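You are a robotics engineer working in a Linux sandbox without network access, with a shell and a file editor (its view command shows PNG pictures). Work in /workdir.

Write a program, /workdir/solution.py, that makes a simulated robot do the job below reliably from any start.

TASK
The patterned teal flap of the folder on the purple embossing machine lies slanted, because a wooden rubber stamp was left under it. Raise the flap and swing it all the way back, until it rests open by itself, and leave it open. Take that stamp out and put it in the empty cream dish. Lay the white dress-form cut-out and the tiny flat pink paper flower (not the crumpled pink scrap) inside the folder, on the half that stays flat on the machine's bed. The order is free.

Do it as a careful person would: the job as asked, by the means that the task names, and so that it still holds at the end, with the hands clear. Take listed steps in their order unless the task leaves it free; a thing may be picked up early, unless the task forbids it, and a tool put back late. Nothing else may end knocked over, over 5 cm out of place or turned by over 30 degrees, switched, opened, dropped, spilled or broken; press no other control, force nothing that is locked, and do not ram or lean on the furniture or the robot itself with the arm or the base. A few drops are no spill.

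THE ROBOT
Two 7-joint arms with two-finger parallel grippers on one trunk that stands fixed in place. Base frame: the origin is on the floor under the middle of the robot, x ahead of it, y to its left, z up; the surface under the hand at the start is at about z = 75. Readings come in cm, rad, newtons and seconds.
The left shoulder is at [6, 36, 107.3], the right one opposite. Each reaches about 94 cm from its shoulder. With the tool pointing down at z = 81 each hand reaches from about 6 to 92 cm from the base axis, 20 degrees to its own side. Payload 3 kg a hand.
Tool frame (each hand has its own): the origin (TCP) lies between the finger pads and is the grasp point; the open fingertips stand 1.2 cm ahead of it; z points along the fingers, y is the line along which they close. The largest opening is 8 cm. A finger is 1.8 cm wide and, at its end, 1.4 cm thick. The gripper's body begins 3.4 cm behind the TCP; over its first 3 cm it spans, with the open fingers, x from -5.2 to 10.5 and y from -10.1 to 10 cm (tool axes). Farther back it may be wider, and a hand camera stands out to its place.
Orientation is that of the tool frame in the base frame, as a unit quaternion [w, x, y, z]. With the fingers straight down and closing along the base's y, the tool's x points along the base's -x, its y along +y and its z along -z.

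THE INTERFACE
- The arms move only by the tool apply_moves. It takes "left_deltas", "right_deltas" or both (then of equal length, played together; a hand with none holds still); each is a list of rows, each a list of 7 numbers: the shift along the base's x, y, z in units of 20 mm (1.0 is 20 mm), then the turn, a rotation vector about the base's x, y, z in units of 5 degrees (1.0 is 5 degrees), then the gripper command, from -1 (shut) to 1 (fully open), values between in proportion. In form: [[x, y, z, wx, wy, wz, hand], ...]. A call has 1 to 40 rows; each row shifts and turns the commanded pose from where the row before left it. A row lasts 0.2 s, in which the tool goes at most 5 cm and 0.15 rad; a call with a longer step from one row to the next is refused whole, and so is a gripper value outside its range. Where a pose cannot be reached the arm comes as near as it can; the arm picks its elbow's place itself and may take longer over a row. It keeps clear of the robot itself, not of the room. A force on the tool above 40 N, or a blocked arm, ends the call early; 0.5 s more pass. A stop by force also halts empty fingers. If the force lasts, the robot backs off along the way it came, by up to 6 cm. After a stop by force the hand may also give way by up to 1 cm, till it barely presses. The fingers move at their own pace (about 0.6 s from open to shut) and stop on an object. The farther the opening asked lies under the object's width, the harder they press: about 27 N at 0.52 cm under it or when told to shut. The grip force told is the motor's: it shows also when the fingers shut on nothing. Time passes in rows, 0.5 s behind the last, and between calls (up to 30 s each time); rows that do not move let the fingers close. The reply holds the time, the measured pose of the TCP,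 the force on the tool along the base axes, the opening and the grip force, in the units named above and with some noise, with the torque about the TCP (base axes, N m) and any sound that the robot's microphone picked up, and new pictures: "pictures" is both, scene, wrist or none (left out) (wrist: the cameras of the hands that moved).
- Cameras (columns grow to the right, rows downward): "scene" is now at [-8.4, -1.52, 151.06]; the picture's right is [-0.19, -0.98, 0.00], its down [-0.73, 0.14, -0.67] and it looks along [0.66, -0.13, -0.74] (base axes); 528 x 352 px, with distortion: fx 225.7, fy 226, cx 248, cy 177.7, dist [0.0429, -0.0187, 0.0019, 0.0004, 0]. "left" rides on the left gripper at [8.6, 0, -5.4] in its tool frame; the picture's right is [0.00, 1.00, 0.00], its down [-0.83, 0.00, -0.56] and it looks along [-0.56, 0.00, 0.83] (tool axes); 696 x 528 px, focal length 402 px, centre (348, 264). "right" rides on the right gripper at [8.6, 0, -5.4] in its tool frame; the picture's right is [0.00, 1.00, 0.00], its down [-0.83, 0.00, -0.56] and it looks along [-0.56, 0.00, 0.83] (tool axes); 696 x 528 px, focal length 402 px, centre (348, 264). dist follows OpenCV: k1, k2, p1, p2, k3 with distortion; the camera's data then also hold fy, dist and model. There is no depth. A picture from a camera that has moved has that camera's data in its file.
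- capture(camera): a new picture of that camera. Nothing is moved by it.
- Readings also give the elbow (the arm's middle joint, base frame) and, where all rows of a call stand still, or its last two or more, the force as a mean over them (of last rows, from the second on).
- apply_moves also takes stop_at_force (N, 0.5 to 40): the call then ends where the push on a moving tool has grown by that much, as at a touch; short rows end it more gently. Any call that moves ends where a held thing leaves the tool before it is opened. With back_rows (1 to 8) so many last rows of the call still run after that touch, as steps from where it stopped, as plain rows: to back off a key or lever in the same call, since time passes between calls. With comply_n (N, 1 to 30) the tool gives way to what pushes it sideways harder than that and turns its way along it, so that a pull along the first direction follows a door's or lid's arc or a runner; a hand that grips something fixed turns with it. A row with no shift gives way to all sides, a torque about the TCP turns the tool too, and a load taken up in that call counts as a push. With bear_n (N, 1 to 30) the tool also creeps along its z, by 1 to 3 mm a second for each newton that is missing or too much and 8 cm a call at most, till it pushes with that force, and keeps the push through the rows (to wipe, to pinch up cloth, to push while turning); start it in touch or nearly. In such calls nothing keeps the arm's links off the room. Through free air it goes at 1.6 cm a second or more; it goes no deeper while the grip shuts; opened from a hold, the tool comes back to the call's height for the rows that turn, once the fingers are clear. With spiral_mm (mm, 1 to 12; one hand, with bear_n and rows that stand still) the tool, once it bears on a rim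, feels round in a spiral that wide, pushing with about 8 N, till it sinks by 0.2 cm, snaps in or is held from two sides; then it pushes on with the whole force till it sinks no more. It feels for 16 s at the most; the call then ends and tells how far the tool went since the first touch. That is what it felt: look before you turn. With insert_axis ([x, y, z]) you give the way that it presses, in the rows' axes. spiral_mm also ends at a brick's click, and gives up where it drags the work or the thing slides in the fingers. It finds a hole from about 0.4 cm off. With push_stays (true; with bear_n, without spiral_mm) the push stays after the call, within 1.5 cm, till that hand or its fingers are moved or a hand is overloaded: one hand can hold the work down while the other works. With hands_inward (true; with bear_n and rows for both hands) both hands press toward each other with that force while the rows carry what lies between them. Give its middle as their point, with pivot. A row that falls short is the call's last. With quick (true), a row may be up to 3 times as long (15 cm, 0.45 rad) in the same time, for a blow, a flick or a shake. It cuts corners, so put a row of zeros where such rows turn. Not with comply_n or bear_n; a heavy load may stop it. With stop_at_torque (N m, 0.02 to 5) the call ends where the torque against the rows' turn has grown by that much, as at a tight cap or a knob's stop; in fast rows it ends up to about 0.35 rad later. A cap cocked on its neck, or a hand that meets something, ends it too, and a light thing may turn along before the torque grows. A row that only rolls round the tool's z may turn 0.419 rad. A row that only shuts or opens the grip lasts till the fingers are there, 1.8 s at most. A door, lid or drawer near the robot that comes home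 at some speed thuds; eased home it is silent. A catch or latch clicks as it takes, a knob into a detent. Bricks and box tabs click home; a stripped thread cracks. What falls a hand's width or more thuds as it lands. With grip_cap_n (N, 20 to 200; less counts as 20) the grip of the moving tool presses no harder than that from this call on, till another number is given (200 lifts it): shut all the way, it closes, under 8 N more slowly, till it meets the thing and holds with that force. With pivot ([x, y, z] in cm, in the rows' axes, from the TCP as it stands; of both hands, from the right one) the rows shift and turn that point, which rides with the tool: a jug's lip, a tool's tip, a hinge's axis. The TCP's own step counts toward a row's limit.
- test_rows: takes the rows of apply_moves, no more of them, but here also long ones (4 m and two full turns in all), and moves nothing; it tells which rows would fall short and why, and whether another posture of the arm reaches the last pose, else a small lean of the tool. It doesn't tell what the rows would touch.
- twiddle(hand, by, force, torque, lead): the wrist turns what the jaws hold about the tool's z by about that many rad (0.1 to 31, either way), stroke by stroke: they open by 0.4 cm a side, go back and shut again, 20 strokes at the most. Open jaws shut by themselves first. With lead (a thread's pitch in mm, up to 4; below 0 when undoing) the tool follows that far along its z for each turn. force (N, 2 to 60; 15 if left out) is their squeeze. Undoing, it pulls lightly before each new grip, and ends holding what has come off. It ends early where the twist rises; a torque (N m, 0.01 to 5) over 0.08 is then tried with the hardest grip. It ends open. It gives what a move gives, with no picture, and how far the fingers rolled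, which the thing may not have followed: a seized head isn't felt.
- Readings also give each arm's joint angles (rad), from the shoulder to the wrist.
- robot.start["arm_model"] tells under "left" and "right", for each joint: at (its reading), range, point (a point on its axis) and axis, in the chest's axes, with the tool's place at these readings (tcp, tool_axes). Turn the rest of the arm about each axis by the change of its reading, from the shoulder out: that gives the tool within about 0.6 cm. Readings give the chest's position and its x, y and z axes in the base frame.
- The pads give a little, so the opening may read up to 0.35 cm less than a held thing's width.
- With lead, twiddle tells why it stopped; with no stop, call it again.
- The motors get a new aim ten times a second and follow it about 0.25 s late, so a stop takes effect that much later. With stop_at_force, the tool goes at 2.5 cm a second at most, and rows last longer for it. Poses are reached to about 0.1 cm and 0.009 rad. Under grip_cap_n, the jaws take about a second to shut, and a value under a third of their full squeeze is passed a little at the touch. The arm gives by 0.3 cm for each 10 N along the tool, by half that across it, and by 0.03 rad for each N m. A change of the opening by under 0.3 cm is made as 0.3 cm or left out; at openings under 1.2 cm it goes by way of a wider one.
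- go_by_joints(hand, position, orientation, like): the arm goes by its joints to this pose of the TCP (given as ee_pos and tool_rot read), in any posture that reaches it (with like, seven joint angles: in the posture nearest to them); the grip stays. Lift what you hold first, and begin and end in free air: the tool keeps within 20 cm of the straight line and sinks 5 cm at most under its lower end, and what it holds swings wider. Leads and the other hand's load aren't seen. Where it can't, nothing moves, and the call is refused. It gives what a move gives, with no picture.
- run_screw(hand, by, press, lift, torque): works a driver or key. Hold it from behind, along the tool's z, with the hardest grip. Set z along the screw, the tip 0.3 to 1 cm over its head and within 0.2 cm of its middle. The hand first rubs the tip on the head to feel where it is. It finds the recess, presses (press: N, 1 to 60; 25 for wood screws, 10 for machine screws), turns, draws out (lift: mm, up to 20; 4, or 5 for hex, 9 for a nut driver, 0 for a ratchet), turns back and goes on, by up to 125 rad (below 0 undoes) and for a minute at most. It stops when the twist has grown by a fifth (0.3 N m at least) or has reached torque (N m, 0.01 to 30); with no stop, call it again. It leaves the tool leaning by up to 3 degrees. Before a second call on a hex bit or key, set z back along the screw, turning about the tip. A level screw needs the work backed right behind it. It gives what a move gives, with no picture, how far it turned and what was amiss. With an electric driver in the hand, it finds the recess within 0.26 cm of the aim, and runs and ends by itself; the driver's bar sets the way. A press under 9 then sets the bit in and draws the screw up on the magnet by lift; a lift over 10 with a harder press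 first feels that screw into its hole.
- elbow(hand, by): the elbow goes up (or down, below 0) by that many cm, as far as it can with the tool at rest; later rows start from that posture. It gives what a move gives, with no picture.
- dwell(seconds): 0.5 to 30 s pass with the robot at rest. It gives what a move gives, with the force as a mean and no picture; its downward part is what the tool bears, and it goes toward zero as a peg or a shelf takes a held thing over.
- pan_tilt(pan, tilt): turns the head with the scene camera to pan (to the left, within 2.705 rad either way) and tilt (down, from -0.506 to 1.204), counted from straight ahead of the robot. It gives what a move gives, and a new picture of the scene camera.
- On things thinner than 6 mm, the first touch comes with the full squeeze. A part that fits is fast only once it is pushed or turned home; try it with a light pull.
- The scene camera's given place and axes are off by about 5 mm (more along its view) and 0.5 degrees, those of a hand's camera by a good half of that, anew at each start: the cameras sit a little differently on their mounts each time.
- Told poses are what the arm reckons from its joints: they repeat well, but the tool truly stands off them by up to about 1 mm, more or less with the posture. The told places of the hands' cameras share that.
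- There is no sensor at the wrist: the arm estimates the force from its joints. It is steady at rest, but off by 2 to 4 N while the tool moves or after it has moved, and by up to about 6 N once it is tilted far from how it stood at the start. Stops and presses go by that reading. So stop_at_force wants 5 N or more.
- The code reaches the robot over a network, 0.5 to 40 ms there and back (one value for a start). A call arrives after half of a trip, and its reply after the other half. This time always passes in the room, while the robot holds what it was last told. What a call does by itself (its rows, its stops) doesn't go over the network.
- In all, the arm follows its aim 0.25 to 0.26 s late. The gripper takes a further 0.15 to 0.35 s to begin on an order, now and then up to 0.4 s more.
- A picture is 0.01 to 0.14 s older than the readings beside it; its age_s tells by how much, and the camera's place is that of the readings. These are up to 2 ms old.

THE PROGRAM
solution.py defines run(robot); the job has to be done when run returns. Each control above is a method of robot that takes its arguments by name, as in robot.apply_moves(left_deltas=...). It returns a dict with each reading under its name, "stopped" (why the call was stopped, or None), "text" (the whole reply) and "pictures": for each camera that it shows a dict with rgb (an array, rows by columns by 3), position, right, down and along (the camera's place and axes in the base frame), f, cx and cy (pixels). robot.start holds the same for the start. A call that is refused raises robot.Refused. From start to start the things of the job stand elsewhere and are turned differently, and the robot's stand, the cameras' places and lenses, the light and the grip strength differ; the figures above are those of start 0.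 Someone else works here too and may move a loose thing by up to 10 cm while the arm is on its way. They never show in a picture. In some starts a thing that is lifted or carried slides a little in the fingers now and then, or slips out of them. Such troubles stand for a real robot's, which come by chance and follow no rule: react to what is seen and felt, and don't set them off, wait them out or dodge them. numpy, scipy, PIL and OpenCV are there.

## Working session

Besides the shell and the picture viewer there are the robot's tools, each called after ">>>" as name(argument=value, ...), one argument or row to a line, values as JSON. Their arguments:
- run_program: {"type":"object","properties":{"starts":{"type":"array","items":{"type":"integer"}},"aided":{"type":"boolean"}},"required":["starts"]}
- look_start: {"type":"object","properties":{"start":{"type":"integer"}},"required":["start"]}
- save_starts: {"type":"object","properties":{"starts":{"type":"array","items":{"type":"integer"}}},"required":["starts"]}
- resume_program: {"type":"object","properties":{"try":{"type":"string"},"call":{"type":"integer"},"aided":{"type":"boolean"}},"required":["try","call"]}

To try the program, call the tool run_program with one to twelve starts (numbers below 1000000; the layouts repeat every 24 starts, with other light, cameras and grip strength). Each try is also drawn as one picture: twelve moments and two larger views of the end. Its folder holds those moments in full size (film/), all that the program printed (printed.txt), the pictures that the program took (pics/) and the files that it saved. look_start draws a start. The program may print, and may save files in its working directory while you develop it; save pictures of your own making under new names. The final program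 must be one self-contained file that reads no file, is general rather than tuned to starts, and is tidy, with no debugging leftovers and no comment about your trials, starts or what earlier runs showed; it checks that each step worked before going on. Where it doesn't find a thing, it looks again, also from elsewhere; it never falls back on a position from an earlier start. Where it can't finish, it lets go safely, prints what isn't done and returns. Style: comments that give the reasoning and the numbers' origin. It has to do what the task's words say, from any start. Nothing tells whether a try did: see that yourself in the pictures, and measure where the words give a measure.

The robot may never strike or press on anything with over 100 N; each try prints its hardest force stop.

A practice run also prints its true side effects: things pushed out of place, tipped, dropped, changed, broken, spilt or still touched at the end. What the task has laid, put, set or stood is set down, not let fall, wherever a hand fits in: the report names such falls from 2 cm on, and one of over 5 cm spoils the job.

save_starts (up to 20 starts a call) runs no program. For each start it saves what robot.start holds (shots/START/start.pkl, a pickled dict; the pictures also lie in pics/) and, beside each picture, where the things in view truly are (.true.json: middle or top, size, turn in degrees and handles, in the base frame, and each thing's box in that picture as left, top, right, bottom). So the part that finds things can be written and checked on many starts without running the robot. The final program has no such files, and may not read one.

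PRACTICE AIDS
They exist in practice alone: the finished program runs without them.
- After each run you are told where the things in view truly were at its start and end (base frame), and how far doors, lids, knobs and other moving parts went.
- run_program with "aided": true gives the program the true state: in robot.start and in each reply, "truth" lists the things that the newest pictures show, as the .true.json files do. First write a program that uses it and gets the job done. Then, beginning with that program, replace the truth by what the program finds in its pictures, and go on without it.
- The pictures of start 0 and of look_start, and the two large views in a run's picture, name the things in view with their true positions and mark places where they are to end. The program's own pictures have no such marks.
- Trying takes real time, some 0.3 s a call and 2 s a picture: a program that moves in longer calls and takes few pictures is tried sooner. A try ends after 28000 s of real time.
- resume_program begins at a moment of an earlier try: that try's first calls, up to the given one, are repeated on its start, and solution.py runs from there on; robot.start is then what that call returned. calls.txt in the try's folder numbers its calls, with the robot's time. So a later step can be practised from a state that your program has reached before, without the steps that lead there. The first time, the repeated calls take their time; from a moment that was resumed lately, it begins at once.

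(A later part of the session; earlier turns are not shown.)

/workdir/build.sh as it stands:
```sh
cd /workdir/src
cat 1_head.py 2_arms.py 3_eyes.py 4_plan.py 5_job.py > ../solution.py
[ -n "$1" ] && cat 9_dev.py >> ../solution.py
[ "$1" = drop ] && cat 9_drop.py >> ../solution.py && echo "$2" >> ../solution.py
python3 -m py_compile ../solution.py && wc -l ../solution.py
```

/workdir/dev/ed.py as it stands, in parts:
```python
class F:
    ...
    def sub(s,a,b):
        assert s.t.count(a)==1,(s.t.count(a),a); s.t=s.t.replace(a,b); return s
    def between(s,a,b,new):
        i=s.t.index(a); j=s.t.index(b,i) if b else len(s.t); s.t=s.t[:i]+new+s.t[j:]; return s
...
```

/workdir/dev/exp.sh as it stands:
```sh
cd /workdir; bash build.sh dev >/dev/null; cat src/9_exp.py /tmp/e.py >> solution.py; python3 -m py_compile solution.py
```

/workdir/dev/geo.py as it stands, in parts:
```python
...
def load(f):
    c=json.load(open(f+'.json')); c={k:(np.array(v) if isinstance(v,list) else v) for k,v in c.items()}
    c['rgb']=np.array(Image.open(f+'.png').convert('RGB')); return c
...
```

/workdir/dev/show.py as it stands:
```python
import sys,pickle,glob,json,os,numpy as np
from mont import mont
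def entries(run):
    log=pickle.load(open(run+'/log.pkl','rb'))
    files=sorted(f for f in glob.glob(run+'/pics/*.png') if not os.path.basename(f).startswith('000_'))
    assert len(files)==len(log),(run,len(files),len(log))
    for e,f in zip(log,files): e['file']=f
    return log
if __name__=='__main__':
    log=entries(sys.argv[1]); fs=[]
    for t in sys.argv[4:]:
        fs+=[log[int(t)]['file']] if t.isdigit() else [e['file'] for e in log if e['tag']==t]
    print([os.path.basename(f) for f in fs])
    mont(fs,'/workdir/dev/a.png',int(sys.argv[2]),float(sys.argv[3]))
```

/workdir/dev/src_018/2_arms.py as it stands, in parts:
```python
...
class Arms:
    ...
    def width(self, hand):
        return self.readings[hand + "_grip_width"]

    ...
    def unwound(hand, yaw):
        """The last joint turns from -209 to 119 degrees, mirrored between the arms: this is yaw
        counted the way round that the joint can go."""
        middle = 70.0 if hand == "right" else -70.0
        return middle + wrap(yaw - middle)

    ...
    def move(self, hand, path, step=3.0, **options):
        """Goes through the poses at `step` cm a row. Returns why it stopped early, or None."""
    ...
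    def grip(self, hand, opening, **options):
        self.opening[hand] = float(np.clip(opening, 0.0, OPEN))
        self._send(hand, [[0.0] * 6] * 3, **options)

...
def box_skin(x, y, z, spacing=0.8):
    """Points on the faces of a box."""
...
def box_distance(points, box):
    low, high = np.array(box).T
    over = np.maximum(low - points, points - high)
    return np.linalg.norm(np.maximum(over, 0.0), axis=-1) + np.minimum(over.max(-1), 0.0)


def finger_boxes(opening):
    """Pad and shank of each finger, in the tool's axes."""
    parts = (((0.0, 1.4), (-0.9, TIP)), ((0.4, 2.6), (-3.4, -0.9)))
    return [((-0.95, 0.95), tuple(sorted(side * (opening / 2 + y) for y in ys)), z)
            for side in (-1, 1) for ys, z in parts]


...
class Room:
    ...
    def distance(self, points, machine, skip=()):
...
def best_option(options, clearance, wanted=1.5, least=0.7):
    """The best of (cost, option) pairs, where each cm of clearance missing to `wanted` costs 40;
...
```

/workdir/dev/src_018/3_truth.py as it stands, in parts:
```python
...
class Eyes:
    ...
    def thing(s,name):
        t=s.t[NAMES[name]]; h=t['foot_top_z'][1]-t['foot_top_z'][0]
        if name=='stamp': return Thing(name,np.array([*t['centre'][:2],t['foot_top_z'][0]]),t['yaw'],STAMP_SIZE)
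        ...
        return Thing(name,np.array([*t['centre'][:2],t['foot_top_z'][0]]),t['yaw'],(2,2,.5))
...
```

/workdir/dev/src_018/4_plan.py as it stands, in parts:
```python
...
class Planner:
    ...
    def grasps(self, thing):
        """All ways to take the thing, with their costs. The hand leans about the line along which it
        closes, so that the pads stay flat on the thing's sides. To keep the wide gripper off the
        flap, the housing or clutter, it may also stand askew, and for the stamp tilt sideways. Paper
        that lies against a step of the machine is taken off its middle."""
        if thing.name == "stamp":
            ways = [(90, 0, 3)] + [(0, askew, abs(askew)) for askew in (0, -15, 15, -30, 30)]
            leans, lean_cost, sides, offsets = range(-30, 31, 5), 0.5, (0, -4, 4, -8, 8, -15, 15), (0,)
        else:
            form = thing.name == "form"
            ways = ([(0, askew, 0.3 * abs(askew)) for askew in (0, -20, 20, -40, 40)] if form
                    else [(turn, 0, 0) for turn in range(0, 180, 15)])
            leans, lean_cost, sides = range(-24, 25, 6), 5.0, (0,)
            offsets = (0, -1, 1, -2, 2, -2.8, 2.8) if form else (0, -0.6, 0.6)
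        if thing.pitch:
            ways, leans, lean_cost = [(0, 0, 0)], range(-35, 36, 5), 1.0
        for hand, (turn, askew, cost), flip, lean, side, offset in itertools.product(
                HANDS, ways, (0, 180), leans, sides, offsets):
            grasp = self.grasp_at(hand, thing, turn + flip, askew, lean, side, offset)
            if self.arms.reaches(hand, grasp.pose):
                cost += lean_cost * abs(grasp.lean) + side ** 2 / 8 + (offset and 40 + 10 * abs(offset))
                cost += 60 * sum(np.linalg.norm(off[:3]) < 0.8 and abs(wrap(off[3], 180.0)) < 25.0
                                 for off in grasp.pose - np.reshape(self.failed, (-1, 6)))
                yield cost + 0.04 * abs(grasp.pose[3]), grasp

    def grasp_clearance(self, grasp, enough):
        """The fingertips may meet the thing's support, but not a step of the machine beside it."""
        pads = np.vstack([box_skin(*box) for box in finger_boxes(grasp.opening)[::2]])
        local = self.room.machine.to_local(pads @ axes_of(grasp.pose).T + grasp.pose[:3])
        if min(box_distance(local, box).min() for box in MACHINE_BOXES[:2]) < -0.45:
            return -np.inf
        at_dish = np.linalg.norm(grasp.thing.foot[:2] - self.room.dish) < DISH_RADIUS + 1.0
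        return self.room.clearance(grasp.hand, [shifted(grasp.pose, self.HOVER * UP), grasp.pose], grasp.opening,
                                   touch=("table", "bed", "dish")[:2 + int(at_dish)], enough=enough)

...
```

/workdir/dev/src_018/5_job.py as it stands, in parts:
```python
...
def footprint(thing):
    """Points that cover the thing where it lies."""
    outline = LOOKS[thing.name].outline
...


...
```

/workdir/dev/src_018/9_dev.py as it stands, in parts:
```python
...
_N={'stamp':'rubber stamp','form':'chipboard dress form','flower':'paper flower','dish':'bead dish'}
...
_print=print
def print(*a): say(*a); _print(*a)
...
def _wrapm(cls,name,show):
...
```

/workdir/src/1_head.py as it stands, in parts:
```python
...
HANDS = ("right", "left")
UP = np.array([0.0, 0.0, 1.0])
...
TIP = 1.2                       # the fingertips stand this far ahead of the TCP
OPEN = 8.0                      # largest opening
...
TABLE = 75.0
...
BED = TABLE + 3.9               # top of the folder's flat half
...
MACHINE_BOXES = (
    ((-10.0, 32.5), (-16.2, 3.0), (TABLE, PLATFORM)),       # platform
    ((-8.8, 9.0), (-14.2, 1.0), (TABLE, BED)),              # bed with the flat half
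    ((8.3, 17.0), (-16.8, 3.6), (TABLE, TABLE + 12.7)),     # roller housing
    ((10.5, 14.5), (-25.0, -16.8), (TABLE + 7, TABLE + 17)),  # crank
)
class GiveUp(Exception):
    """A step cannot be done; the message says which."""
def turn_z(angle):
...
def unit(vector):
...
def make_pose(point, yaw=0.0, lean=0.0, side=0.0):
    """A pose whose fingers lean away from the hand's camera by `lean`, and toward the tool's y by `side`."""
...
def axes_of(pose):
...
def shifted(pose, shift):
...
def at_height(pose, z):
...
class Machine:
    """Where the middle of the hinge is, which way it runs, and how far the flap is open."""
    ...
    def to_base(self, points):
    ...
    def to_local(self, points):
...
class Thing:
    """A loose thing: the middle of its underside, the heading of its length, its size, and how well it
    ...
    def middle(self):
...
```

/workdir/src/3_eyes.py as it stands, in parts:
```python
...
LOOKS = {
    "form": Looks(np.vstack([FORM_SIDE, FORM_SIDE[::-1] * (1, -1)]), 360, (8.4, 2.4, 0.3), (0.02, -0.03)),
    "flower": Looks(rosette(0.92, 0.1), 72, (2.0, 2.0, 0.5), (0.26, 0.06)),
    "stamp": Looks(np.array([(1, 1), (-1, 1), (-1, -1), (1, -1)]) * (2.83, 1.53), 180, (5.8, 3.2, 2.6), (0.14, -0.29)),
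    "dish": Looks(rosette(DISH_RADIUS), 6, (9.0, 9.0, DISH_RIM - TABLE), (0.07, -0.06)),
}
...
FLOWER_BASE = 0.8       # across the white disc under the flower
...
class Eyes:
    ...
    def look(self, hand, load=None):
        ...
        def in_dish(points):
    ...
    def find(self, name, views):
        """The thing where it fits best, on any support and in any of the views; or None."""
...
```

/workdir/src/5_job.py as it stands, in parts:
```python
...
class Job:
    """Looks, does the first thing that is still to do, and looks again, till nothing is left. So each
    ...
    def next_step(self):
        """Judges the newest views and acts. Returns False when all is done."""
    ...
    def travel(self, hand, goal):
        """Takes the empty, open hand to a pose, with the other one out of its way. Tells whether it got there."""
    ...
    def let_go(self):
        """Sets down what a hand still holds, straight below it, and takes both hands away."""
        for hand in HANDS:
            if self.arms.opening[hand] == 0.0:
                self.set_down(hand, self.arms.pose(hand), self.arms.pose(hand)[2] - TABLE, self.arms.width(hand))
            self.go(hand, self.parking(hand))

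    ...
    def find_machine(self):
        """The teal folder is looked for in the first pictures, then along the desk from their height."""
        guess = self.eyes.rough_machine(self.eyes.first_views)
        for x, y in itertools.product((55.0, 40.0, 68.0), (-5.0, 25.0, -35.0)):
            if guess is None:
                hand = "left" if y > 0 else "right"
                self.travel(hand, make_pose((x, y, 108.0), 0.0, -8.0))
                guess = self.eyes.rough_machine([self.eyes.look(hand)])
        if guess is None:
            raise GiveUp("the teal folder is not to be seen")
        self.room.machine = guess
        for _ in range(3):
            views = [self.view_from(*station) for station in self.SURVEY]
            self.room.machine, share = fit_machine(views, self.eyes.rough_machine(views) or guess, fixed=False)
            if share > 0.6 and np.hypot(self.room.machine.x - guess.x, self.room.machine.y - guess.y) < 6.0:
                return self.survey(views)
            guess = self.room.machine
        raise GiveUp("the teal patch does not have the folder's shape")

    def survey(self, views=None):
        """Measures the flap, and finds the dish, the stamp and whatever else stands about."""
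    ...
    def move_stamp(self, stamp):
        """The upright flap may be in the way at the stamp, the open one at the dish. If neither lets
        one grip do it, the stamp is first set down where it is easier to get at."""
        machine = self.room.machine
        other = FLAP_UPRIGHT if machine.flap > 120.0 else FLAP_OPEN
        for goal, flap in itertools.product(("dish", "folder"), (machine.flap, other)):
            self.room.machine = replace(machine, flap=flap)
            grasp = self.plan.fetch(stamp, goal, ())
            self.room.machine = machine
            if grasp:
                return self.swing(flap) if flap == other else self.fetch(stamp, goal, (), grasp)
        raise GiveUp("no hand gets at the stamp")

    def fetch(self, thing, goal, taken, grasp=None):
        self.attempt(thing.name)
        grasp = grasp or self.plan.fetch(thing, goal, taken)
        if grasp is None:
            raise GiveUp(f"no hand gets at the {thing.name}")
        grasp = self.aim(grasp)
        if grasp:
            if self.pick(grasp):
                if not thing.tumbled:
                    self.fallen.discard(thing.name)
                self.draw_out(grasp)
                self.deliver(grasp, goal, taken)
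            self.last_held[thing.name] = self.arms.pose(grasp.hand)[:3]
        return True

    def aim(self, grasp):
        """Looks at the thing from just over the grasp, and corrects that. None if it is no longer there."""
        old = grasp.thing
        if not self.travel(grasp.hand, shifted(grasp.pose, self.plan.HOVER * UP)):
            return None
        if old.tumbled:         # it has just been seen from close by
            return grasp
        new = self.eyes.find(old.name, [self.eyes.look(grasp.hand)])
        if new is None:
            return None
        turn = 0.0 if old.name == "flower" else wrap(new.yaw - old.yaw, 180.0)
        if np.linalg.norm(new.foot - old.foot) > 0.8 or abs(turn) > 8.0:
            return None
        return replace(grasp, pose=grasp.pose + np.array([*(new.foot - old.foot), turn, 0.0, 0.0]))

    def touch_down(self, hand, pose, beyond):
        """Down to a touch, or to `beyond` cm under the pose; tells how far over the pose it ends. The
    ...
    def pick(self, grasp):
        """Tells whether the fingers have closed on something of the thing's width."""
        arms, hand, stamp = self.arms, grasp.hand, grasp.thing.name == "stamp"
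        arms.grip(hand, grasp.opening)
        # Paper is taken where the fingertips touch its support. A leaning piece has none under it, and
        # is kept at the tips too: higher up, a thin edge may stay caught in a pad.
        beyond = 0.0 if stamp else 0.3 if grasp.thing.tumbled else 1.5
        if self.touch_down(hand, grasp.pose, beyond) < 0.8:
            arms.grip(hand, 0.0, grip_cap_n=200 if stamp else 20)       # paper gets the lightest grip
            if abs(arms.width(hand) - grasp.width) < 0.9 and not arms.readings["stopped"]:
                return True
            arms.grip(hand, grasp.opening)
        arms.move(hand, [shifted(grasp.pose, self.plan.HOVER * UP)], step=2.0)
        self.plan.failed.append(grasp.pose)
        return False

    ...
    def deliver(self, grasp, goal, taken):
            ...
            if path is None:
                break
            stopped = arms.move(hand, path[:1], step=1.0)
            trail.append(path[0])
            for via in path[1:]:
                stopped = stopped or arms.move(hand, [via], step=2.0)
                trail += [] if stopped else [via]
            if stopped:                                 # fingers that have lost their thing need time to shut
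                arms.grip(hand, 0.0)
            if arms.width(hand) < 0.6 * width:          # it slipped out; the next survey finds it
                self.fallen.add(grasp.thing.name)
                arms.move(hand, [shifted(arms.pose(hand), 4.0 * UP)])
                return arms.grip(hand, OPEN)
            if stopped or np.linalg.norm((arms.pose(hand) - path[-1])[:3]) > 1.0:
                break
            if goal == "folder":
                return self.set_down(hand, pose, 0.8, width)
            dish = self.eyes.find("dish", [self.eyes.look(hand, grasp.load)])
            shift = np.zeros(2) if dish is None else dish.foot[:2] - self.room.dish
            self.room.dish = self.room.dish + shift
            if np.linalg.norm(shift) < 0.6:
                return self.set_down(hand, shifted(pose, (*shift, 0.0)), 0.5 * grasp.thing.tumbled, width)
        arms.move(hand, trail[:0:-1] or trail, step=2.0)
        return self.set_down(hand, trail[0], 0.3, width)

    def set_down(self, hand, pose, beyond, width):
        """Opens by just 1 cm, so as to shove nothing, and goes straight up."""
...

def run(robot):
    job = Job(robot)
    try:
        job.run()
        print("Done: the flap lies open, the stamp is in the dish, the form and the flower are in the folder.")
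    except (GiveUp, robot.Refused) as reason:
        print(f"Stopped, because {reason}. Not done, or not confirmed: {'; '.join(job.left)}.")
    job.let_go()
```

```bash
cd /workdir/dev; timeout 500 python3 t_land.py '01[2-8]_*' form flower stamp 2>&1 | cut -c1-150 | tail -130
```

```text
form 012_start34 pic 19 call 126 at [-18.7  -9.1  75.2] yaw -90.0 tilt 0 dish [-7.7 10.8] flap 149.0
form 012_start34 pic 23 call 149 at [-8.7 -9.1 77.9] yaw -97.0 tilt 1 dish [-7.7 10.8] flap 149.0
form 014_start0 pic 20 call 116 at [-13.1  -9.1  76.6] yaw -90.0 tilt 22 dish [-10.1  10.6] flap 150.0
form 014_start1 pic 29 call 136 at [-11.6  -9.3  78.3] yaw -89.0 tilt 10 dish [-13.1  11.8] flap 149.0
form 014_start13 pic 20 call 113 at [-10.6  -9.1  77.6] yaw -90.0 tilt 38 dish [-10.8  10.9] flap 149.0
form 014_start22 pic 28 call 151 at [-14.4  -9.8  81. ] yaw -70.0 tilt 0 dish [-16.2  -1. ] flap 150.0
form 014_start26 pic 22 call 117 at [-11.9  -9.2  77. ] yaw -90.0 tilt 29 dish [-12.8  10.7] flap 151.0
form 014_start3 pic 20 call 111 at [-11.3  -9.3  77.2] yaw -90.0 tilt 31 dish [-8.   9.5] flap 150.0
form 014_start7 pic 20 call 113 at [-11.   -9.1  78.4] yaw -90.0 tilt 10 dish [-5.8  9.5] flap 150.0
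form 016_start0 pic 22 call 140 at [-11.6  -9.2  77.2] yaw -90.0 tilt 31 dish [-9.9 10.6] flap 150.0
form 016_start1 pic 32 call 155 at [-11.4  -9.2  77.2] yaw -90.0 tilt 31 dish [-13.2  11.9] flap 150.0
form 016_start13 pic 18 call 119 at [-11.5  -9.1  77.2] yaw -90.0 tilt 31 dish [-10.9  10.9] flap 150.0
form 016_start26 pic 18 call 120 at [-10.7  -9.2  77.4] yaw -90.0 tilt 35 dish [-12.7  10.6] flap 150.0
form 016_start7 pic 39 call 180 at [-10.8  -9.   77.4] yaw -90.0 tilt 35 dish [-6.1  9.5] flap 150.0
form 017_start1 pic 24 call 148 at [-12.1  -9.2  77. ] yaw -89.0 tilt 28 dish [-13.3  11.9] flap 150.0
form 017_start13 pic 31 call 177 at [-12.8  -9.1  76.7] yaw -90.0 tilt 23 dish [-10.9  10.9] flap 150.0
form 018_start47 pic 15 call 97 at [-12.3  -8.4  75.2] yaw -147.0 tilt 0 dish [-15.7   0.2] flap 150.0
flower 014_start0 pic 25 call 141 at [-9.4 -5.5 78.6] yaw -93.0 tilt 49 dish [-10.1  10.6] flap 150.0
flower 014_start1 pic 51 call 228 at [-9.  -3.5 78.6] yaw -63.0 tilt 52 dish [-13.1  11.8] flap 149.0
flower 014_start13 pic 30 call 153 at [-9.2 -3.4 78.6] yaw -87.0 tilt 51 dish [-10.8  10.9] flap 149.0
flower 014_start22 pic 50 call 243 at [-9.2 -3.4 78.6] yaw -66.0 tilt 54 dish [-16.2  -1. ] flap 150.0
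flower 014_start26 pic 32 call 157 at [-9.2 -3.6 78.6] yaw -84.0 tilt 47 dish [-12.8  10.7] flap 151.0
flower 014_start3 pic 29 call 144 at [-10.7  -3.3  75.2] yaw -106.0 tilt 180 dish [-8.   9.5] flap 150.0
flower 014_start7 pic 33 call 163 at [-11.7  -4.8  75.2] yaw -105.0 tilt 180 dish [-5.8  9.5] flap 150.0
flower 014_start8 pic 26 call 131 at [-10.5  -3.5  75.2] yaw -162.0 tilt 180 dish [-15.7  -0.3] flap 150.0
flower 016_start1 pic 39 call 196 at [-10.5  -3.3  75.2] yaw -105.0 tilt 180 dish [-13.2  11.9] flap 150.0
flower 016_start26 pic 28 call 179 at [-10.8  -3.4  75.2] yaw -68.0 tilt 0 dish [-12.7  10.6] flap 150.0
flower 016_start7 pic 49 call 237 at [-10.7  -3.3  75.2] yaw -105.0 tilt 180 dish [-6.1  9.5] flap 150.0
flower 018_start32 pic 19 call 121 at [-3.5 -4.8 79.1] yaw -177.0 tilt 180 dish [-15.6  -0.2] flap 149.0
flower 018_start37 pic 19 call 120 at [-23.7  -0.6  75.2] yaw 144.0 tilt 180 dish [-10.9  10.8] flap 150.0
flower 018_start37 pic 23 call 139 at [-24.9   0.4  75.2] yaw 132.0 tilt 180 dish [-10.9  10.8] flap 150.0
stamp 012_start34 pic 7 call 54 at [-14.7  -6.9  76.3] yaw -82.0 tilt 0 dish [-7.7 10.8] flap 98.0
stamp 013_start17 pic 3 call 26 at [-4.6 -9.7 80.2] yaw -144.0 tilt 0 dish [-7.3 10.3] flap 22.0
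stamp 013_start2 pic 3 call 26 at [  2.6 -10.3  80.2] yaw -66.0 tilt 0 dish [-12.6  10.7] flap 22.0
stamp 014_start0 pic 3 call 26 at [  2.6 -10.2  80.2] yaw -63.0 tilt 0 dish [-10.1  10.6] flap 23.0
stamp 014_start0 pic 7 call 54 at [-19.   12.8  76.6] yaw -90.0 tilt 90 dish [-10.1  10.6] flap 98.0
stamp 014_start1 pic 7 call 50 at [-19.7  -7.8  76.8] yaw -63.0 tilt 101 dish [-13.1  11.8] flap 98.0
stamp 014_start1 pic 29 call 136 at [-17.9  -6.9  76.3] yaw -64.0 tilt 180 dish [-13.1  11.8] flap 149.0
stamp 014_start13 pic 7 call 51 at [-15.6  -9.4  76.3] yaw -90.0 tilt 180 dish [-10.8  10.9] flap 99.0
stamp 014_start22 pic 7 call 50 at [-12.9 -11.5  76.3] yaw -67.0 tilt 0 dish [-16.2  -1. ] flap 98.0
stamp 014_start22 pic 11 call 68 at [-15.9 -11.   76.3] yaw -66.0 tilt 0 dish [-16.2  -1. ] flap 98.0
stamp 014_start22 pic 15 call 93 at [-15.9  -9.6  77.9] yaw -67.0 tilt 90 dish [-16.2  -1. ] flap 98.0
stamp 014_start26 pic 7 call 52 at [-14.7   5.3  78. ] yaw -104.0 tilt 55 dish [-12.8  10.7] flap 98.0
stamp 014_start3 pic 7 call 53 at [-14.6   7.9  77.9] yaw 136.0 tilt 90 dish [-8.   9.5] flap 99.0
stamp 014_start7 pic 7 call 51 at [-16.1  -9.7  76.3] yaw -89.0 tilt 180 dish [-5.8  9.5] flap 99.0
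stamp 014_start8 pic 7 call 52 at [-22.3  -7.3  76.6] yaw -74.0 tilt 174 dish [-15.7  -0.3] flap 100.0
stamp 016_start0 pic 7 call 53 at [-18.6  11.2  76.6] yaw -80.0 tilt 90 dish [-9.9 10.6] flap 99.0
stamp 016_start0 pic 11 call 78 at [-9.2 10.3 77.9] yaw -123.0 tilt 51 dish [-9.9 10.6] flap 99.0
stamp 016_start1 pic 7 call 50 at [-22.4  -9.5  76.9] yaw -91.0 tilt 90 dish [-13.2  11.9] flap 99.0
stamp 016_start1 pic 25 call 113 at [-13.1  11.9  77.7] yaw -88.0 tilt 90 dish [-13.2  11.9] flap 99.0
stamp 016_start13 pic 7 call 51 at [-16.3  -9.5  76.3] yaw -90.0 tilt 180 dish [-10.9  10.9] flap 99.0
stamp 016_start13 pic 11 call 75 at [-11.1  11.2  77.7] yaw -130.0 tilt 174 dish [-10.9  10.9] flap 99.0
stamp 016_start22 pic 7 call 50 at [-23.3  -9.6  76.9] yaw -90.0 tilt 90 dish [-16.3  -1. ] flap 99.0
stamp 016_start26 pic 7 call 52 at [-15.2   4.2  77.9] yaw -147.0 tilt 90 dish [-12.7  10.6] flap 98.0
stamp 016_start26 pic 11 call 76 at [-12.8  11.   78.6] yaw -130.0 tilt 90 dish [-12.7  10.6] flap 98.0
stamp 016_start3 pic 7 call 53 at [-14.4  10.1  76.3] yaw -98.0 tilt 0 dish [-8.   9.5] flap 98.0
stamp 016_start7 pic 7 call 51 at [-23.   -9.5  76.9] yaw -90.0 tilt 90 dish [-6.1  9.5] flap 99.0
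stamp 016_start7 pic 29 call 128 at [-6.   9.7 77.8] yaw -165.0 tilt 88 dish [-6.1  9.5] flap 98.0
stamp 016_start8 pic 7 call 52 at [-14.4 -11.6  76.6] yaw -82.0 tilt 90 dish [-15.6  -0.2] flap 99.0
stamp 017_start0 pic 7 call 53 at [-18.8  10.9  76.3] yaw -84.0 tilt 180 dish [-10.1  10.5] flap 99.0
stamp 017_start1 pic 7 call 51 at [-22.2  -9.8  76.9] yaw -87.0 tilt 90 dish [-13.3  11.9] flap 99.0
stamp 017_start1 pic 12 call 80 at [-3.5 -8.9 80.2] yaw 119.0 tilt 0 dish [-13.3  11.9] flap 99.0
stamp 017_start13 pic 7 call 51 at [-15.3  -9.4  76.3] yaw -90.0 tilt 180 dish [-10.9  10.9] flap 98.0
stamp 017_start13 pic 12 call 79 at [-3.5 -8.9 80.5] yaw 120.0 tilt 90 dish [-10.9  10.9] flap 99.0
stamp 017_start26 pic 7 call 52 at [-17.5   6.8  76.3] yaw -65.0 tilt 0 dish [-12.7  10.6] flap 98.0
stamp 017_start7 pic 11 call 70 at [-21.9  -7.4  76.9] yaw -98.0 tilt 89 dish [-5.8  9.4] flap 99.0
stamp 017_start7 pic 16 call 97 at [-3.5 -8.8 80.2] yaw -61.0 tilt 0 dish [-5.8  9.4] flap 99.0
stamp 017_start7 pic 20 call 117 at [-4.5 -7.7 80.2] yaw -68.0 tilt 0 dish [-5.8  9.4] flap 99.0
stamp 017_start8 pic 7 call 52 at [-15.   -9.2  76.3] yaw -90.0 tilt 180 dish [-15.6  -0.2] flap 100.0
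```

```bash
cd /workdir; cp -r src dev/src_027; cat > /tmp/p.py <<'EOF'
from ed import F
with F('4_plan.py') as f:
    f.between('''        """All ways to take the thing, with their costs.''','''        if thing.pitch:''','''        """All ways to take the thing, with their costs. The hand leans about the line along which it
        closes, so that the pads stay flat on the thing's sides. To keep the wide gripper off the
        flap, the housing or clutter, it may also stand askew, and for the stamp tilt sideways. The
        form may be taken off its middle."""
        if thing.name == "stamp":
            ways = [(90, 0, 3)] + [(0, askew, abs(askew)) for askew in (0, -15, 15, -30, 30)]
            leans, lean_cost, sides, offsets = range(-30, 31, 5), 0.5, (0, -4, 4, -8, 8, -15, 15), (0,)
        else:
            form = thing.name == "form"
            ways = ([(0, askew, 0.3 * abs(askew)) for askew in (0, -20, 20, -40, 40)] if form
                    else [(turn, 0, 0) for turn in range(0, 180, 15)])
            leans, lean_cost, sides = (0,) if thing.face_down else range(-24, 25, 6), 5.0, (0,)
            offsets = (0, -1, 1, -2, 2, -2.8, 2.8) if form else (0,)
''')
    f.between('''    def grasp_clearance(self''','''        at_dish =''','''    def step_gap(self, pose, opening, level):
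        """How far the pads are from those steps of the machine that rise over a level."""
        pads = np.vstack([box_skin(*box) for box in finger_boxes(opening)[::2]]) @ axes_of(pose).T + pose[:3]
        pads[:, 2] = np.maximum(pads[:, 2], level + 0.4)
        return min(box_distance(self.room.machine.to_local(pads), box).min() for box in MACHINE_BOXES[:2])

    def grasp_clearance(self, grasp, enough):
        """The fingertips may meet the thing's support, but not a step of the machine beside it."""
        if self.step_gap(grasp.pose, grasp.opening, footprint(grasp.thing)[:, 2].min()) < 0.2:
            return -np.inf
''')
    f.t += '''
    def drag(self, thing):
        """A hand, a pose with its shut fingertips on the thing, and a shift that takes the thing 5 cm
        into the open, or on the bed toward the middle of that. None if there is no such way."""
        machine, body = self.room.machine, footprint(thing)
        level = body[:, 2].min()
        on_bed = level > BED - 0.4
        skip = ("table", "bed")[:1 + int(on_bed)]
        if on_bed:
            shifts = [(0.0, (machine.to_base([-2.0, -7.5, 0.0]) - thing.foot) * (1, 1, 0))]
        else:
            shifts = []
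            for heading in range(0, 360, 20):
                shift = turn_z(heading) @ [5.0, 0.0, 0.0]
                gaps = [self.room.distance(body * (1, 1, 0) + (TABLE + 0.5) * UP + share * shift, machine, skip).min()
                        for share in (0.0, 0.2, 0.5, 1.0)]
                if min(gaps) > gaps[0] - 0.1 and gaps[-1] > gaps[0] + 1.0:
                    shifts.append((-10.0 * np.minimum(gaps, 4.0).sum(), shift))
        # The fingertips press on the thing's highest face, best near its middle.
        axes, options = thing.axes(), []
        for (cost, shift), hand, along, ahead, yaw, lean in itertools.product(
                sorted(shifts, key=lambda pair: pair[0])[:3], HANDS, (0.0, -0.2, 0.2, -0.35, 0.35), (0.0, 0.7),
                range(-180, 180, 30), (0, -10, 10, -20, 20)):
            point = thing.middle() + along * thing.size[0] * axes[:, 0] * (thing.name != "flower") + ahead * unit(shift)
            point[2] = body[np.linalg.norm(body[:, :2] - point[:2], axis=1) < 1.5, 2].max(initial=level)
            pose = make_pose(point, self.arms.unwound(hand, yaw), lean)
            pose[:3] -= TIP * axes_of(pose)[:, 2]
            options.append((cost + 40 * abs(along) + 15 * ahead + abs(lean) + 0.04 * abs(pose[3]), (hand, pose, shift)))

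        def clearance(option, enough):
            hand, pose, shift = option
            if self.step_gap(pose, 0.0, level) < 0.2:
                return -np.inf
            path = [shifted(pose, self.HOVER * UP), pose, at_height(shifted(pose, shift), min(pose[2], level + 2.0))]
            return self.room.clearance(hand, path, 0.0, touch=("table", "bed"), enough=enough)

        return best_option(options, clearance, wanted=1.0, least=0.5)[1]
'''
with F('5_job.py') as f:
    f.sub('''            if self.arms.opening[hand] == 0.0:
''','''            if self.arms.opening[hand] < 1.0:
''')
    f.sub('''        raise GiveUp("no hand gets at the stamp")
''','''        return self.fetch(stamp, "dish", ())
''')
    f.between('''        grasp = grasp or self.plan.fetch(thing, goal, taken)
''','''        grasp = self.aim(grasp)
''','''        leaning = thing.name == "form" and thing.pitch      # pinched aslant, its thin edge catches in a pad
        grasp = grasp or not leaning and self.plan.fetch(thing, goal, taken)
        if not grasp:
            return self.drag(thing)
''')
    f.sub('''    def aim(self, grasp):
''','''    def drag(self, thing):
        """What the fingers do not fit round is drawn into the open under their tips: the pads grip better
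        than the table does."""
        plan = self.plan.drag(thing)
        if plan is None:
            raise GiveUp(f"no hand gets at the {thing.name}")
        hand, pose, shift = plan
        arms = self.arms
        if self.travel(hand, shifted(pose, self.plan.HOVER * UP)):
            arms.grip(hand, 0.0)
            self.touch_down(hand, pose, 3.0)
            arms.move(hand, [shifted(arms.pose(hand), shift)], step=0.3, bear_n=7.0)
            self.last_held[thing.name] = arms.pose(hand)[:3]
            arms.move(hand, [at_height(arms.pose(hand), pose[2] + self.plan.HOVER)], step=1.0)
            arms.grip(hand, OPEN)
        return True

    def aim(self, grasp):
''')
    f.sub('''        return replace(grasp, pose=grasp.pose + np.array([*(new.foot - old.foot), turn, 0.0, 0.0]))''',
          '''        return replace(grasp, pose=grasp.pose + np.array([*(new.foot - old.foot), turn, 0.0, 0.0]), thing=new)''')
    f.sub('''        if self.touch_down(hand, grasp.pose, beyond) < 0.8:
''','''        if self.touch_down(hand, grasp.pose, beyond) < 0.8:
            if grasp.thing.face_down:       # its petals slope like a roof; only the base, over them, can be pinched
                arms.move(hand, [shifted(arms.pose(hand), 0.27 * UP)])
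                arms.grip(hand, FLOWER_BASE - 0.05, grip_cap_n=20)
                return True
''')
    f.sub('''                arms.grip(hand, 0.0)
            if arms.width(hand) < 0.6 * width: ''','''                arms.grip(hand, arms.opening[hand])
            if arms.width(hand) < 0.6 * width: ''')
    f.sub('''            if goal == "folder":
                return self.set_down(hand, pose, 0.8, width)
''','''            if goal == "folder":
                return self.strip(hand, pose) if grasp.thing.face_down else self.set_down(hand, pose, 0.8, width)
''')
    f.sub('''

def run(robot):''','''
    def strip(self, hand, pose):
        """The face-down flower tends to stay caught in a pad. So it is pressed on the bed, with about
        8 N, while the fingers open, till the camera shows it lying there."""
        arms = self.arms
        for _ in range(3):
            arms.grip(hand, arms.opening[hand])
            self.touch_down(hand, pose, 0.8)
            arms.move(hand, [shifted(arms.pose(hand), -0.4 * UP)], step=0.3)
            arms.grip(hand, 3.5, grip_cap_n=200)
            arms.move(hand, [shifted(pose, self.plan.HOVER * UP)], step=1.0)
            if self.eyes.find("flower", [self.eyes.look(hand)]):
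                break


def run(robot):''')
    f.sub('''        for _ in range(3):
            arms.grip(hand, arms.opening[hand])
''','''        pinch = arms.opening[hand]
        for _ in range(3):
            arms.grip(hand, pinch)
''')
EOF
PYTHONPATH=/workdir/dev python3 /tmp/p.py; bash build.sh dev; for r in 018_start37 018_start47 016_start0 014_start3 014_start13; do echo $r; grep -n capture runs/$r/calls.txt | awk '{printf "%s ", $1}' | sed 's/[0-9]*://g' ; echo; done; head -3 runs/018_start37/calls.txt
```

```text
1480 ../solution.py
018_start37
3 5 7 21 23 25 27 36 43 45 47 60 62 64 66 80 82 84 86 98 100 102 104 114 116 118 120 130 132 134 136 140 143 145 147 149 
018_start47
3 5 7 21 23 25 27 36 43 45 47 60 62 64 66 78 80 82 84 94 96 98 
016_start0
3 5 7 21 23 25 27 42 44 46 54 62 64 66 79 81 83 85 96 98 100 102 116 118 120 134 136 138 140 144 147 149 151 153 
014_start3
3 5 7 21 23 25 27 42 44 46 48 49 51 53 55 57 70 72 74 76 90 92 94 96 97 99 101 103 105 119 121 123 
014_start13
3 5 7 21 23 25 27 40 42 44 46 49 52 54 56 58 71 73 75 77 91 93 95 97 101 104 106 108 110 112 126 128 130 
1 2.6 s apply_moves
2 4.6 s apply_moves
3 4.6 s capture
```

```bash
cd /workdir; wc -l src/*; grep -n "def drag\|def strip\|def step_gap" src/*.py; cat dev/data.py | head -40
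```

```text
  134 src/1_head.py
  187 src/2_arms.py
  433 src/3_eyes.py
   30 src/3_truth.py
  288 src/4_plan.py
  370 src/5_job.py
   89 src/5_job_aided.py
   68 src/9_dev.py
   38 src/9_drop.py
   18 src/9_exp.py
 1655 total
src/4_plan.py:130:    def step_gap(self, pose, opening, level):
src/4_plan.py:253:    def drag(self, thing):
src/5_job.py:234:    def drag(self, thing):
src/5_job.py:348:    def strip(self, hand, pose):
import pickle,glob,json,numpy as np
from PIL import Image
from show import entries
def all_entries(pattern='/workdir/runs/00[789]_start*'):
    out=[]
    for run in sorted(glob.glob(pattern)):
        known={}
        for e in entries(run):
            for t in e['truth'] or []: known[t['name']]=t
            e['known']=dict(known); e['seen']={t['name']:t for t in e['truth'] or []}; e['run']=run.split('/')[-1]
            out.append(e)
    return out
def picture(e): return dict(e['pic'],rgb=np.array(Image.open(e['file']).convert('RGB')))
def start_entries(starts=range(24)):
    from truth import truth
    out=[]
    for s in starts:
        st=pickle.load(open(f'/workdir/shots/{s}/start.pkl','rb'))
        for c in ('left','right'):
            p=dict(st['pictures'][c]); p.pop('rgb')
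            seen={t['name']:t for t in json.load(open(f'/workdir/shots/{s}/pics/000_{c}.true.json'))['things']}
            out.append(dict(tag='start',cam=c,pic=p,file=f'/workdir/shots/{s}/pics/000_{c}.png',known=truth(s),seen=seen,width=8.,run=f'shot{s}',rgb=st['pictures'][c]['rgb']))
    return out
_p=picture
def picture(e): return dict(e['pic'],rgb=e['rgb']) if 'rgb' in e else _p(e)
```

```bash
cd /workdir; cat > src/9_exp.py <<'EOF'

# ======== experiments from a resumed moment
def _setup(robot,layout=0):
    st=pickle.load(open(f'/workdir/shots/{layout}/start.pkl','rb')); r=robot.dwell(seconds=0.5)
    class R: start=dict(st,**{'chest position':r['chest position']})
    job=Job(R); job.arms.robot=job.eyes.robot=robot; job.eyes.mount_errors={h:[] for h in HANDS}
    job.arms.readings=r; _J[:]=[job.arms]
    for h in HANDS: job.arms.opening[h]=r[h+'_grip_width'] if r[h+'_grip_width']<7.9 else OPEN
    t={t['name']:t for c in ('scene','left','right') for t in robot.capture(camera=c)['truth']}
    lid=t['embossing folder lid']
    job.room.machine=Machine(*lid['pivot'][:2],0.,lid['now'])
    if 'bead dish' in t: job.room.dish=np.array(t['bead dish']['centre'][:2])
    job.t=t
    return job
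def carry_on(robot,fallen,only=False):
    job=_setup(robot)
    for n in fallen:
        job.fallen.add(n); job.last_held[n]=np.array(job.t[_N[n]]['centre'])+(2,1,2) if _N[n] in job.t else job.room.machine.to_base([-10,-6,80])
    if job.room.machine.flap>120 and 'stamp' not in fallen: job.stamp=Thing('stamp',np.array([*job.room.dish,76.2]),0,LOOKS['stamp'].size,.5)
    try:
        job.survey()
        while job.next_step():
            job.survey()
            if only and fallen[0]=='stamp' and job.stamp and job.room.in_dish(job.stamp) and abs(job.stamp.pitch)<25: break
        print('DONE',dict(job.tries))
    except (GiveUp,robot.Refused) as e: print('GAVE UP',e,dict(job.tries))
    job.let_go()
def tru(job,name,hand='right'):
    r=job.arms.robot.capture(camera=hand)
    return next((t for t in r['truth'] if t['name']==_N[name]),None)
def show(job,tag,name='flower',hand='right'):
    t=tru(job,name,hand); p=job.arms.pose(hand); r=job.arms.readings
    _print(tag,'z %.2f w %.2f gf %.1f F'%(p[2],job.arms.width(hand),r[hand+'_grasp_force']),r[hand+'_contact_force'],t and ((np.array(t['centre'])-p[:3])@axes_of(p),t['centre'][2],t['yaw'],t['tilt']),(r['stopped'] or '')[:40]); return t
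EOF
cat >> src/9_dev.py <<'EOF'
_wrapm(Planner,'drag',lambda s,a,r:(a[0].name,s.room.machine.to_local(a[0].middle()),r and (r[0],s.room.machine.to_local(r[1][:3]),r[1][3:],r[2])))
_wrapm(Job,'strip',lambda s,a,r:a[1])
EOF
echo "def run(robot): carry_on(robot,['form','flower'])" > /tmp/e.py; bash dev/exp.sh
cat > dev/callof.sh <<'EOF'
for a in "$@"; do r=${a%%:*}; i=${a##*:}; echo -n "$a -> "; grep capture /workdir/runs/$r/calls.txt | sed -n "$((i+1))p" | awk '{printf "%s; ", $1}'; done; echo
EOF
bash dev/callof.sh 018_start37:19 018_start47:15 016_start0:22 016_start1:32 016_start26:18 017_start13:31 014_start1:29 014_start22:28 014_start0:20 012_start34:23 014_start0:25 014_start13:30 014_start22:50 014_start3:29 014_start7:33 014_start8:26 016_start1:39 016_start26:28 017_start8:7 017_start26:7 016_start3:7 017_start0:7
```

```text
018_start37:19 -> 98; 018_start47:15 -> 78; 016_start0:22 -> 116; 016_start1:32 -> 131; 016_start26:18 -> 97; 017_start13:31 -> 149; 014_start1:29 -> 111; 014_start22:28 -> 126; 014_start0:20 -> 93; 012_start34:23 -> 122; 014_start0:25 -> 115; 014_start13:30 -> 126; 014_start22:50 -> 209; 014_start3:29 -> 119; 014_start7:33 -> 134; 014_start8:26 -> 106; 016_start1:39 -> 169; 016_start26:28 -> 150; 017_start8:7 -> 41; 017_start26:7 -> 41; 016_start3:7 -> 42; 017_start0:7 -> 42; 
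```

>>> resume_program(
  try="018_start37",
  call=98,
  aided=true,
)

```text
start 37: the program ran to its end; ended at 331 s after 36 calls; force stops 0; side effects: none; picture: runs/027_start37/film.png
truly, at the start (base frame, cm): embossing folder lid middle [76.1, -7.2, 81.4], turned to 20.5 degrees (shut 0.0, open 150.0); rubber stamp middle [75.9, -10.5, 80.2], turned -90.0 degrees; dish top [65.2, 10.0, 75.7], turned -82.0 degrees; chipboard dress form middle [51.8, -10.0, 75.2], turned -90.0 degrees; embossing folder top [75.9, -7.5, 78.9], turned -90.0 degrees; paper flower middle [51.0, -2.0, 75.3], turned -90.0 degrees; punch lever middle [61.8, -27.5, 80.6], turned to -0.0 degrees (shut 0.0, open 20.0); card strip middle [55.5, -18.5, 75.0], turned -86.0 degrees; circle punch middle [58.5, -29.5, 77.5], turned -90.0 degrees; bead tub middle [53.0, 9.0, 77.8], turned -90.0 degrees; card kit pack middle [61.2, -42.9, 75.6], turned -109.0 degrees; paper pad middle [56.4, -45.4, 75.2], turned -109.0 degrees; bead dish middle [65.2, 10.0, 76.6], turned -82.0 degrees; cream rosette middle [68.6, -42.7, 76.7]; card blank middle [35.0, -50.0, 75.0], turned -90.0 degrees; crumpled paper scrap middle [75.4, -23.8, 76.0]
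truly, at the end (base frame, cm): embossing folder lid middle [76.1, 4.9, 82.4], turned to 150.0 degrees (shut 0.0, open 150.0); rubber stamp middle [65.1, 9.9, 77.4], turned -105.0 degrees; dish top [65.2, 10.0, 75.7], turned -82.0 degrees; chipboard dress form middle [74.1, -10.4, 79.0], turned -90.0 degrees; embossing folder top [75.9, -7.5, 78.9], turned -90.0 degrees; paper flower middle [72.0, -5.4, 79.1], turned 158.0 degrees; punch lever middle [61.8, -27.5, 80.6], turned to -0.0 degrees (shut 0.0, open 20.0); punch ram middle [61.5, -27.5, 78.6], slid to -0.0 (shut 0.0, open 1.6); circle punch middle [58.5, -29.5, 77.5], turned -90.0 degrees; card strip middle [55.5, -18.5, 75.0], turned -86.0 degrees; paper pad middle [56.4, -45.4, 75.2], turned -109.0 degrees; bead tub middle [53.0, 9.0, 77.8], turned -90.0 degrees; card kit pack middle [61.2, -42.9, 75.6], turned -109.0 degrees; card blank middle [35.0, -50.0, 75.0], turned -90.0 degrees; cream rosette middle [68.6, -42.7, 76.7]; bead dish middle [65.2, 10.0, 76.6], turned -82.0 degrees
truly, parts that move: embossing folder lid turns from 0 (shut) to 150 (open) degrees: 20.5 at the start, 20.5 to 150 on the way, 150 at the end; punch lever turns from 0 (shut) to 20 (open) degrees: -0 at the start, -0 to -0 on the way, -0 at the end; embosser bed slides from 0 (shut) to 228 (open) mm: -0 at the start, -0 to -0 on the way, 0 at the end; embosser crank turns from 0 (shut) to 360 (open) degrees: -0 at the start, -0 to -0 on the way, 0 at the end; embosser roller turns from 0 (shut) to 360 (open) degrees: -0 at the start, -0 to -0 on the way, 0 at the end; punch ram slides from 0 (shut) to 16 (open) mm: -0 at the start, -0 to -0 on the way, -0 at the end
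DONE {'flower': 1}
```

>>> resume_program(
  try="018_start47",
  call=78,
  aided=true,
)

```text
start 47: the program ran to its end; ended at 365 s after 66 calls; force stops 0; side effects: none; picture: runs/028_start47/film.png
truly, at the start (base frame, cm): embossing folder lid middle [76.1, -2.2, 81.4], turned to 20.5 degrees (shut 0.0, open 150.0); rubber stamp middle [75.9, -5.5, 80.2], turned -90.0 degrees; dish top [60.3, 4.1, 75.7], turned 90.0 degrees; chipboard dress form middle [51.8, -5.0, 75.2], turned -90.0 degrees; embossing folder top [75.9, -2.5, 78.9], turned -90.0 degrees; punch lever middle [61.8, -22.5, 80.6], turned to -0.0 degrees (shut 0.0, open 20.0); circle punch middle [58.5, -24.5, 77.5], turned -90.0 degrees; card strip middle [55.5, -13.5, 75.0], turned -86.0 degrees; embosser crank middle [88.5, -15.2, 87.7], turned to -0.0 degrees (shut 0.0, open 360.0); crumpled paper scrap middle [75.4, -18.8, 76.0]; bead tub middle [53.0, 14.0, 77.8], turned -90.0 degrees; embosser bed middle [76.1, -2.5, 78.5], slid to -0.0 (shut 0.0, open 22.8); cream rosette middle [68.6, -37.7, 76.7]; card kit pack middle [61.2, -37.9, 75.6], turned -110.0 degrees; blush rosette middle [72.2, -41.0, 78.6]; rinse glass middle [85.0, -23.0, 79.3], turned -90.0 degrees
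truly, at the end (base frame, cm): embossing folder lid middle [76.1, 9.9, 82.4], turned to 150.0 degrees (shut 0.0, open 150.0); rubber stamp middle [60.3, 4.0, 77.4], turned -90.0 degrees; dish top [60.3, 4.1, 75.7], turned 91.0 degrees; chipboard dress form middle [73.6, -5.1, 79.0], turned -89.0 degrees; embossing folder top [75.9, -2.5, 78.9], turned -90.0 degrees; paper flower middle [72.2, -0.1, 79.1], turned -66.0 degrees; punch lever middle [61.8, -22.5, 80.6], turned to -0.0 degrees (shut 0.0, open 20.0); punch ram middle [61.5, -22.5, 78.6], slid to -0.0 (shut 0.0, open 1.6); bead tub middle [53.0, 14.0, 77.8], turned -90.0 degrees; paper pad middle [56.4, -40.4, 75.2], turned -110.0 degrees; circle punch middle [58.5, -24.5, 77.5], turned -90.0 degrees; card kit pack middle [61.2, -37.9, 75.6], turned -110.0 degrees; card blank middle [35.0, -45.0, 75.0], turned -90.0 degrees; card strip middle [55.5, -13.5, 75.0], turned -86.0 degrees; cream rosette middle [68.6, -37.7, 76.7]; blush rosette middle [72.2, -41.0, 78.6]
truly, parts that move: embossing folder lid turns from 0 (shut) to 150 (open) degrees: 20.5 at the start, 20.5 to 150 on the way, 150 at the end; punch lever turns from 0 (shut) to 20 (open) degrees: -0 at the start, -0 to -0 on the way, -0 at the end; embosser crank turns from 0 (shut) to 360 (open) degrees: -0 at the start, -0 to -0 on the way, 0 at the end; embosser bed slides from 0 (shut) to 228 (open) mm: -0 at the start, -0 to -0 on the way, 0 at the end; embosser roller turns from 0 (shut) to 360 (open) degrees: -0 at the start, -0 to -0 on the way, 0 at the end; punch ram slides from 0 (shut) to 16 (open) mm: -0 at the start, -0 to -0 on the way, -0 at the end
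DONE {'form': 2, 'flower': 1}
```

>>> resume_program(
  try="016_start0",
  call=116,
  aided=true,
)

```text
start 0: the program ran to its end; ended at 551 s after 86 calls; force stops 0; side effects: stamp hello tipped; picture: runs/029_start0/film.png
truly, at the start (base frame, cm): embossing folder lid middle [81.1, -7.2, 81.4], turned to 20.5 degrees (shut 0.0, open 150.0); rubber stamp middle [80.9, -10.5, 80.2], turned -90.0 degrees; dish top [71.0, 9.7, 75.7], turned -19.0 degrees; chipboard dress form middle [56.8, -10.0, 75.2], turned -90.0 degrees; embossing folder top [80.9, -7.5, 78.9], turned -90.0 degrees; paper flower middle [56.0, -2.0, 75.3], turned -90.0 degrees; punch lever middle [66.8, -27.5, 80.6], turned to -0.0 degrees (shut 0.0, open 20.0); bead tub middle [58.0, 9.0, 77.8], turned -90.0 degrees; circle punch middle [63.5, -29.5, 77.5], turned -90.0 degrees; card strip middle [60.5, -18.5, 75.0], turned -86.0 degrees; bead dish middle [71.0, 9.7, 76.6], turned -19.0 degrees; card kit pack middle [66.2, -42.9, 75.6], turned -110.0 degrees; paper pad middle [61.4, -45.4, 75.2], turned -110.0 degrees
truly, at the end (base frame, cm): embossing folder lid middle [81.1, 4.9, 82.4], turned to 150.0 degrees (shut 0.0, open 150.0); rubber stamp middle [71.9, 9.2, 77.9], turned -123.0 degrees; dish top [71.1, 9.6, 75.7], turned -19.0 degrees; chipboard dress form middle [78.8, -10.2, 79.0], turned -90.0 degrees; embossing folder top [80.9, -7.5, 78.9], turned -90.0 degrees; paper flower middle [77.0, -5.3, 79.1], turned -46.0 degrees; punch lever middle [66.8, -27.5, 80.6], turned to -0.0 degrees (shut 0.0, open 20.0); punch ram middle [66.5, -27.5, 78.6], slid to -0.0 (shut 0.0, open 1.6); circle punch middle [63.5, -29.5, 77.5], turned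 -90.0 degrees; card strip middle [60.5, -18.5, 75.0], turned -86.0 degrees; card blank middle [40.0, -50.0, 75.0], turned -90.0 degrees; bead tub middle [57.6, 8.8, 77.8], turned -94.0 degrees; paper pad middle [61.4, -45.4, 75.2], turned -110.0 degrees; card kit pack middle [66.2, -42.9, 75.6], turned -110.0 degrees; cream rosette middle [73.6, -42.7, 76.7]; bead dish middle [71.1, 9.6, 76.6], turned -19.0 degrees
truly, parts that move: embossing folder lid turns from 0 (shut) to 150 (open) degrees: 20.5 at the start, 20.5 to 150 on the way, 150 at the end; punch lever turns from 0 (shut) to 20 (open) degrees: -0 at the start, -0 to -0 on the way, -0 at the end; embosser bed slides from 0 (shut) to 228 (open) mm: -0 at the start, -0 to -0 on the way, 0 at the end; embosser crank turns from 0 (shut) to 360 (open) degrees: -0 at the start, -0 to -0 on the way, 0 at the end; embosser roller turns from 0 (shut) to 360 (open) degrees: -0 at the start, -0 to -0 on the way, 0 at the end; punch ram slides from 0 (shut) to 16 (open) mm: -0 at the start, -0 to -0 on the way, -0 at the end
DONE {'form': 3, 'flower': 1}
```

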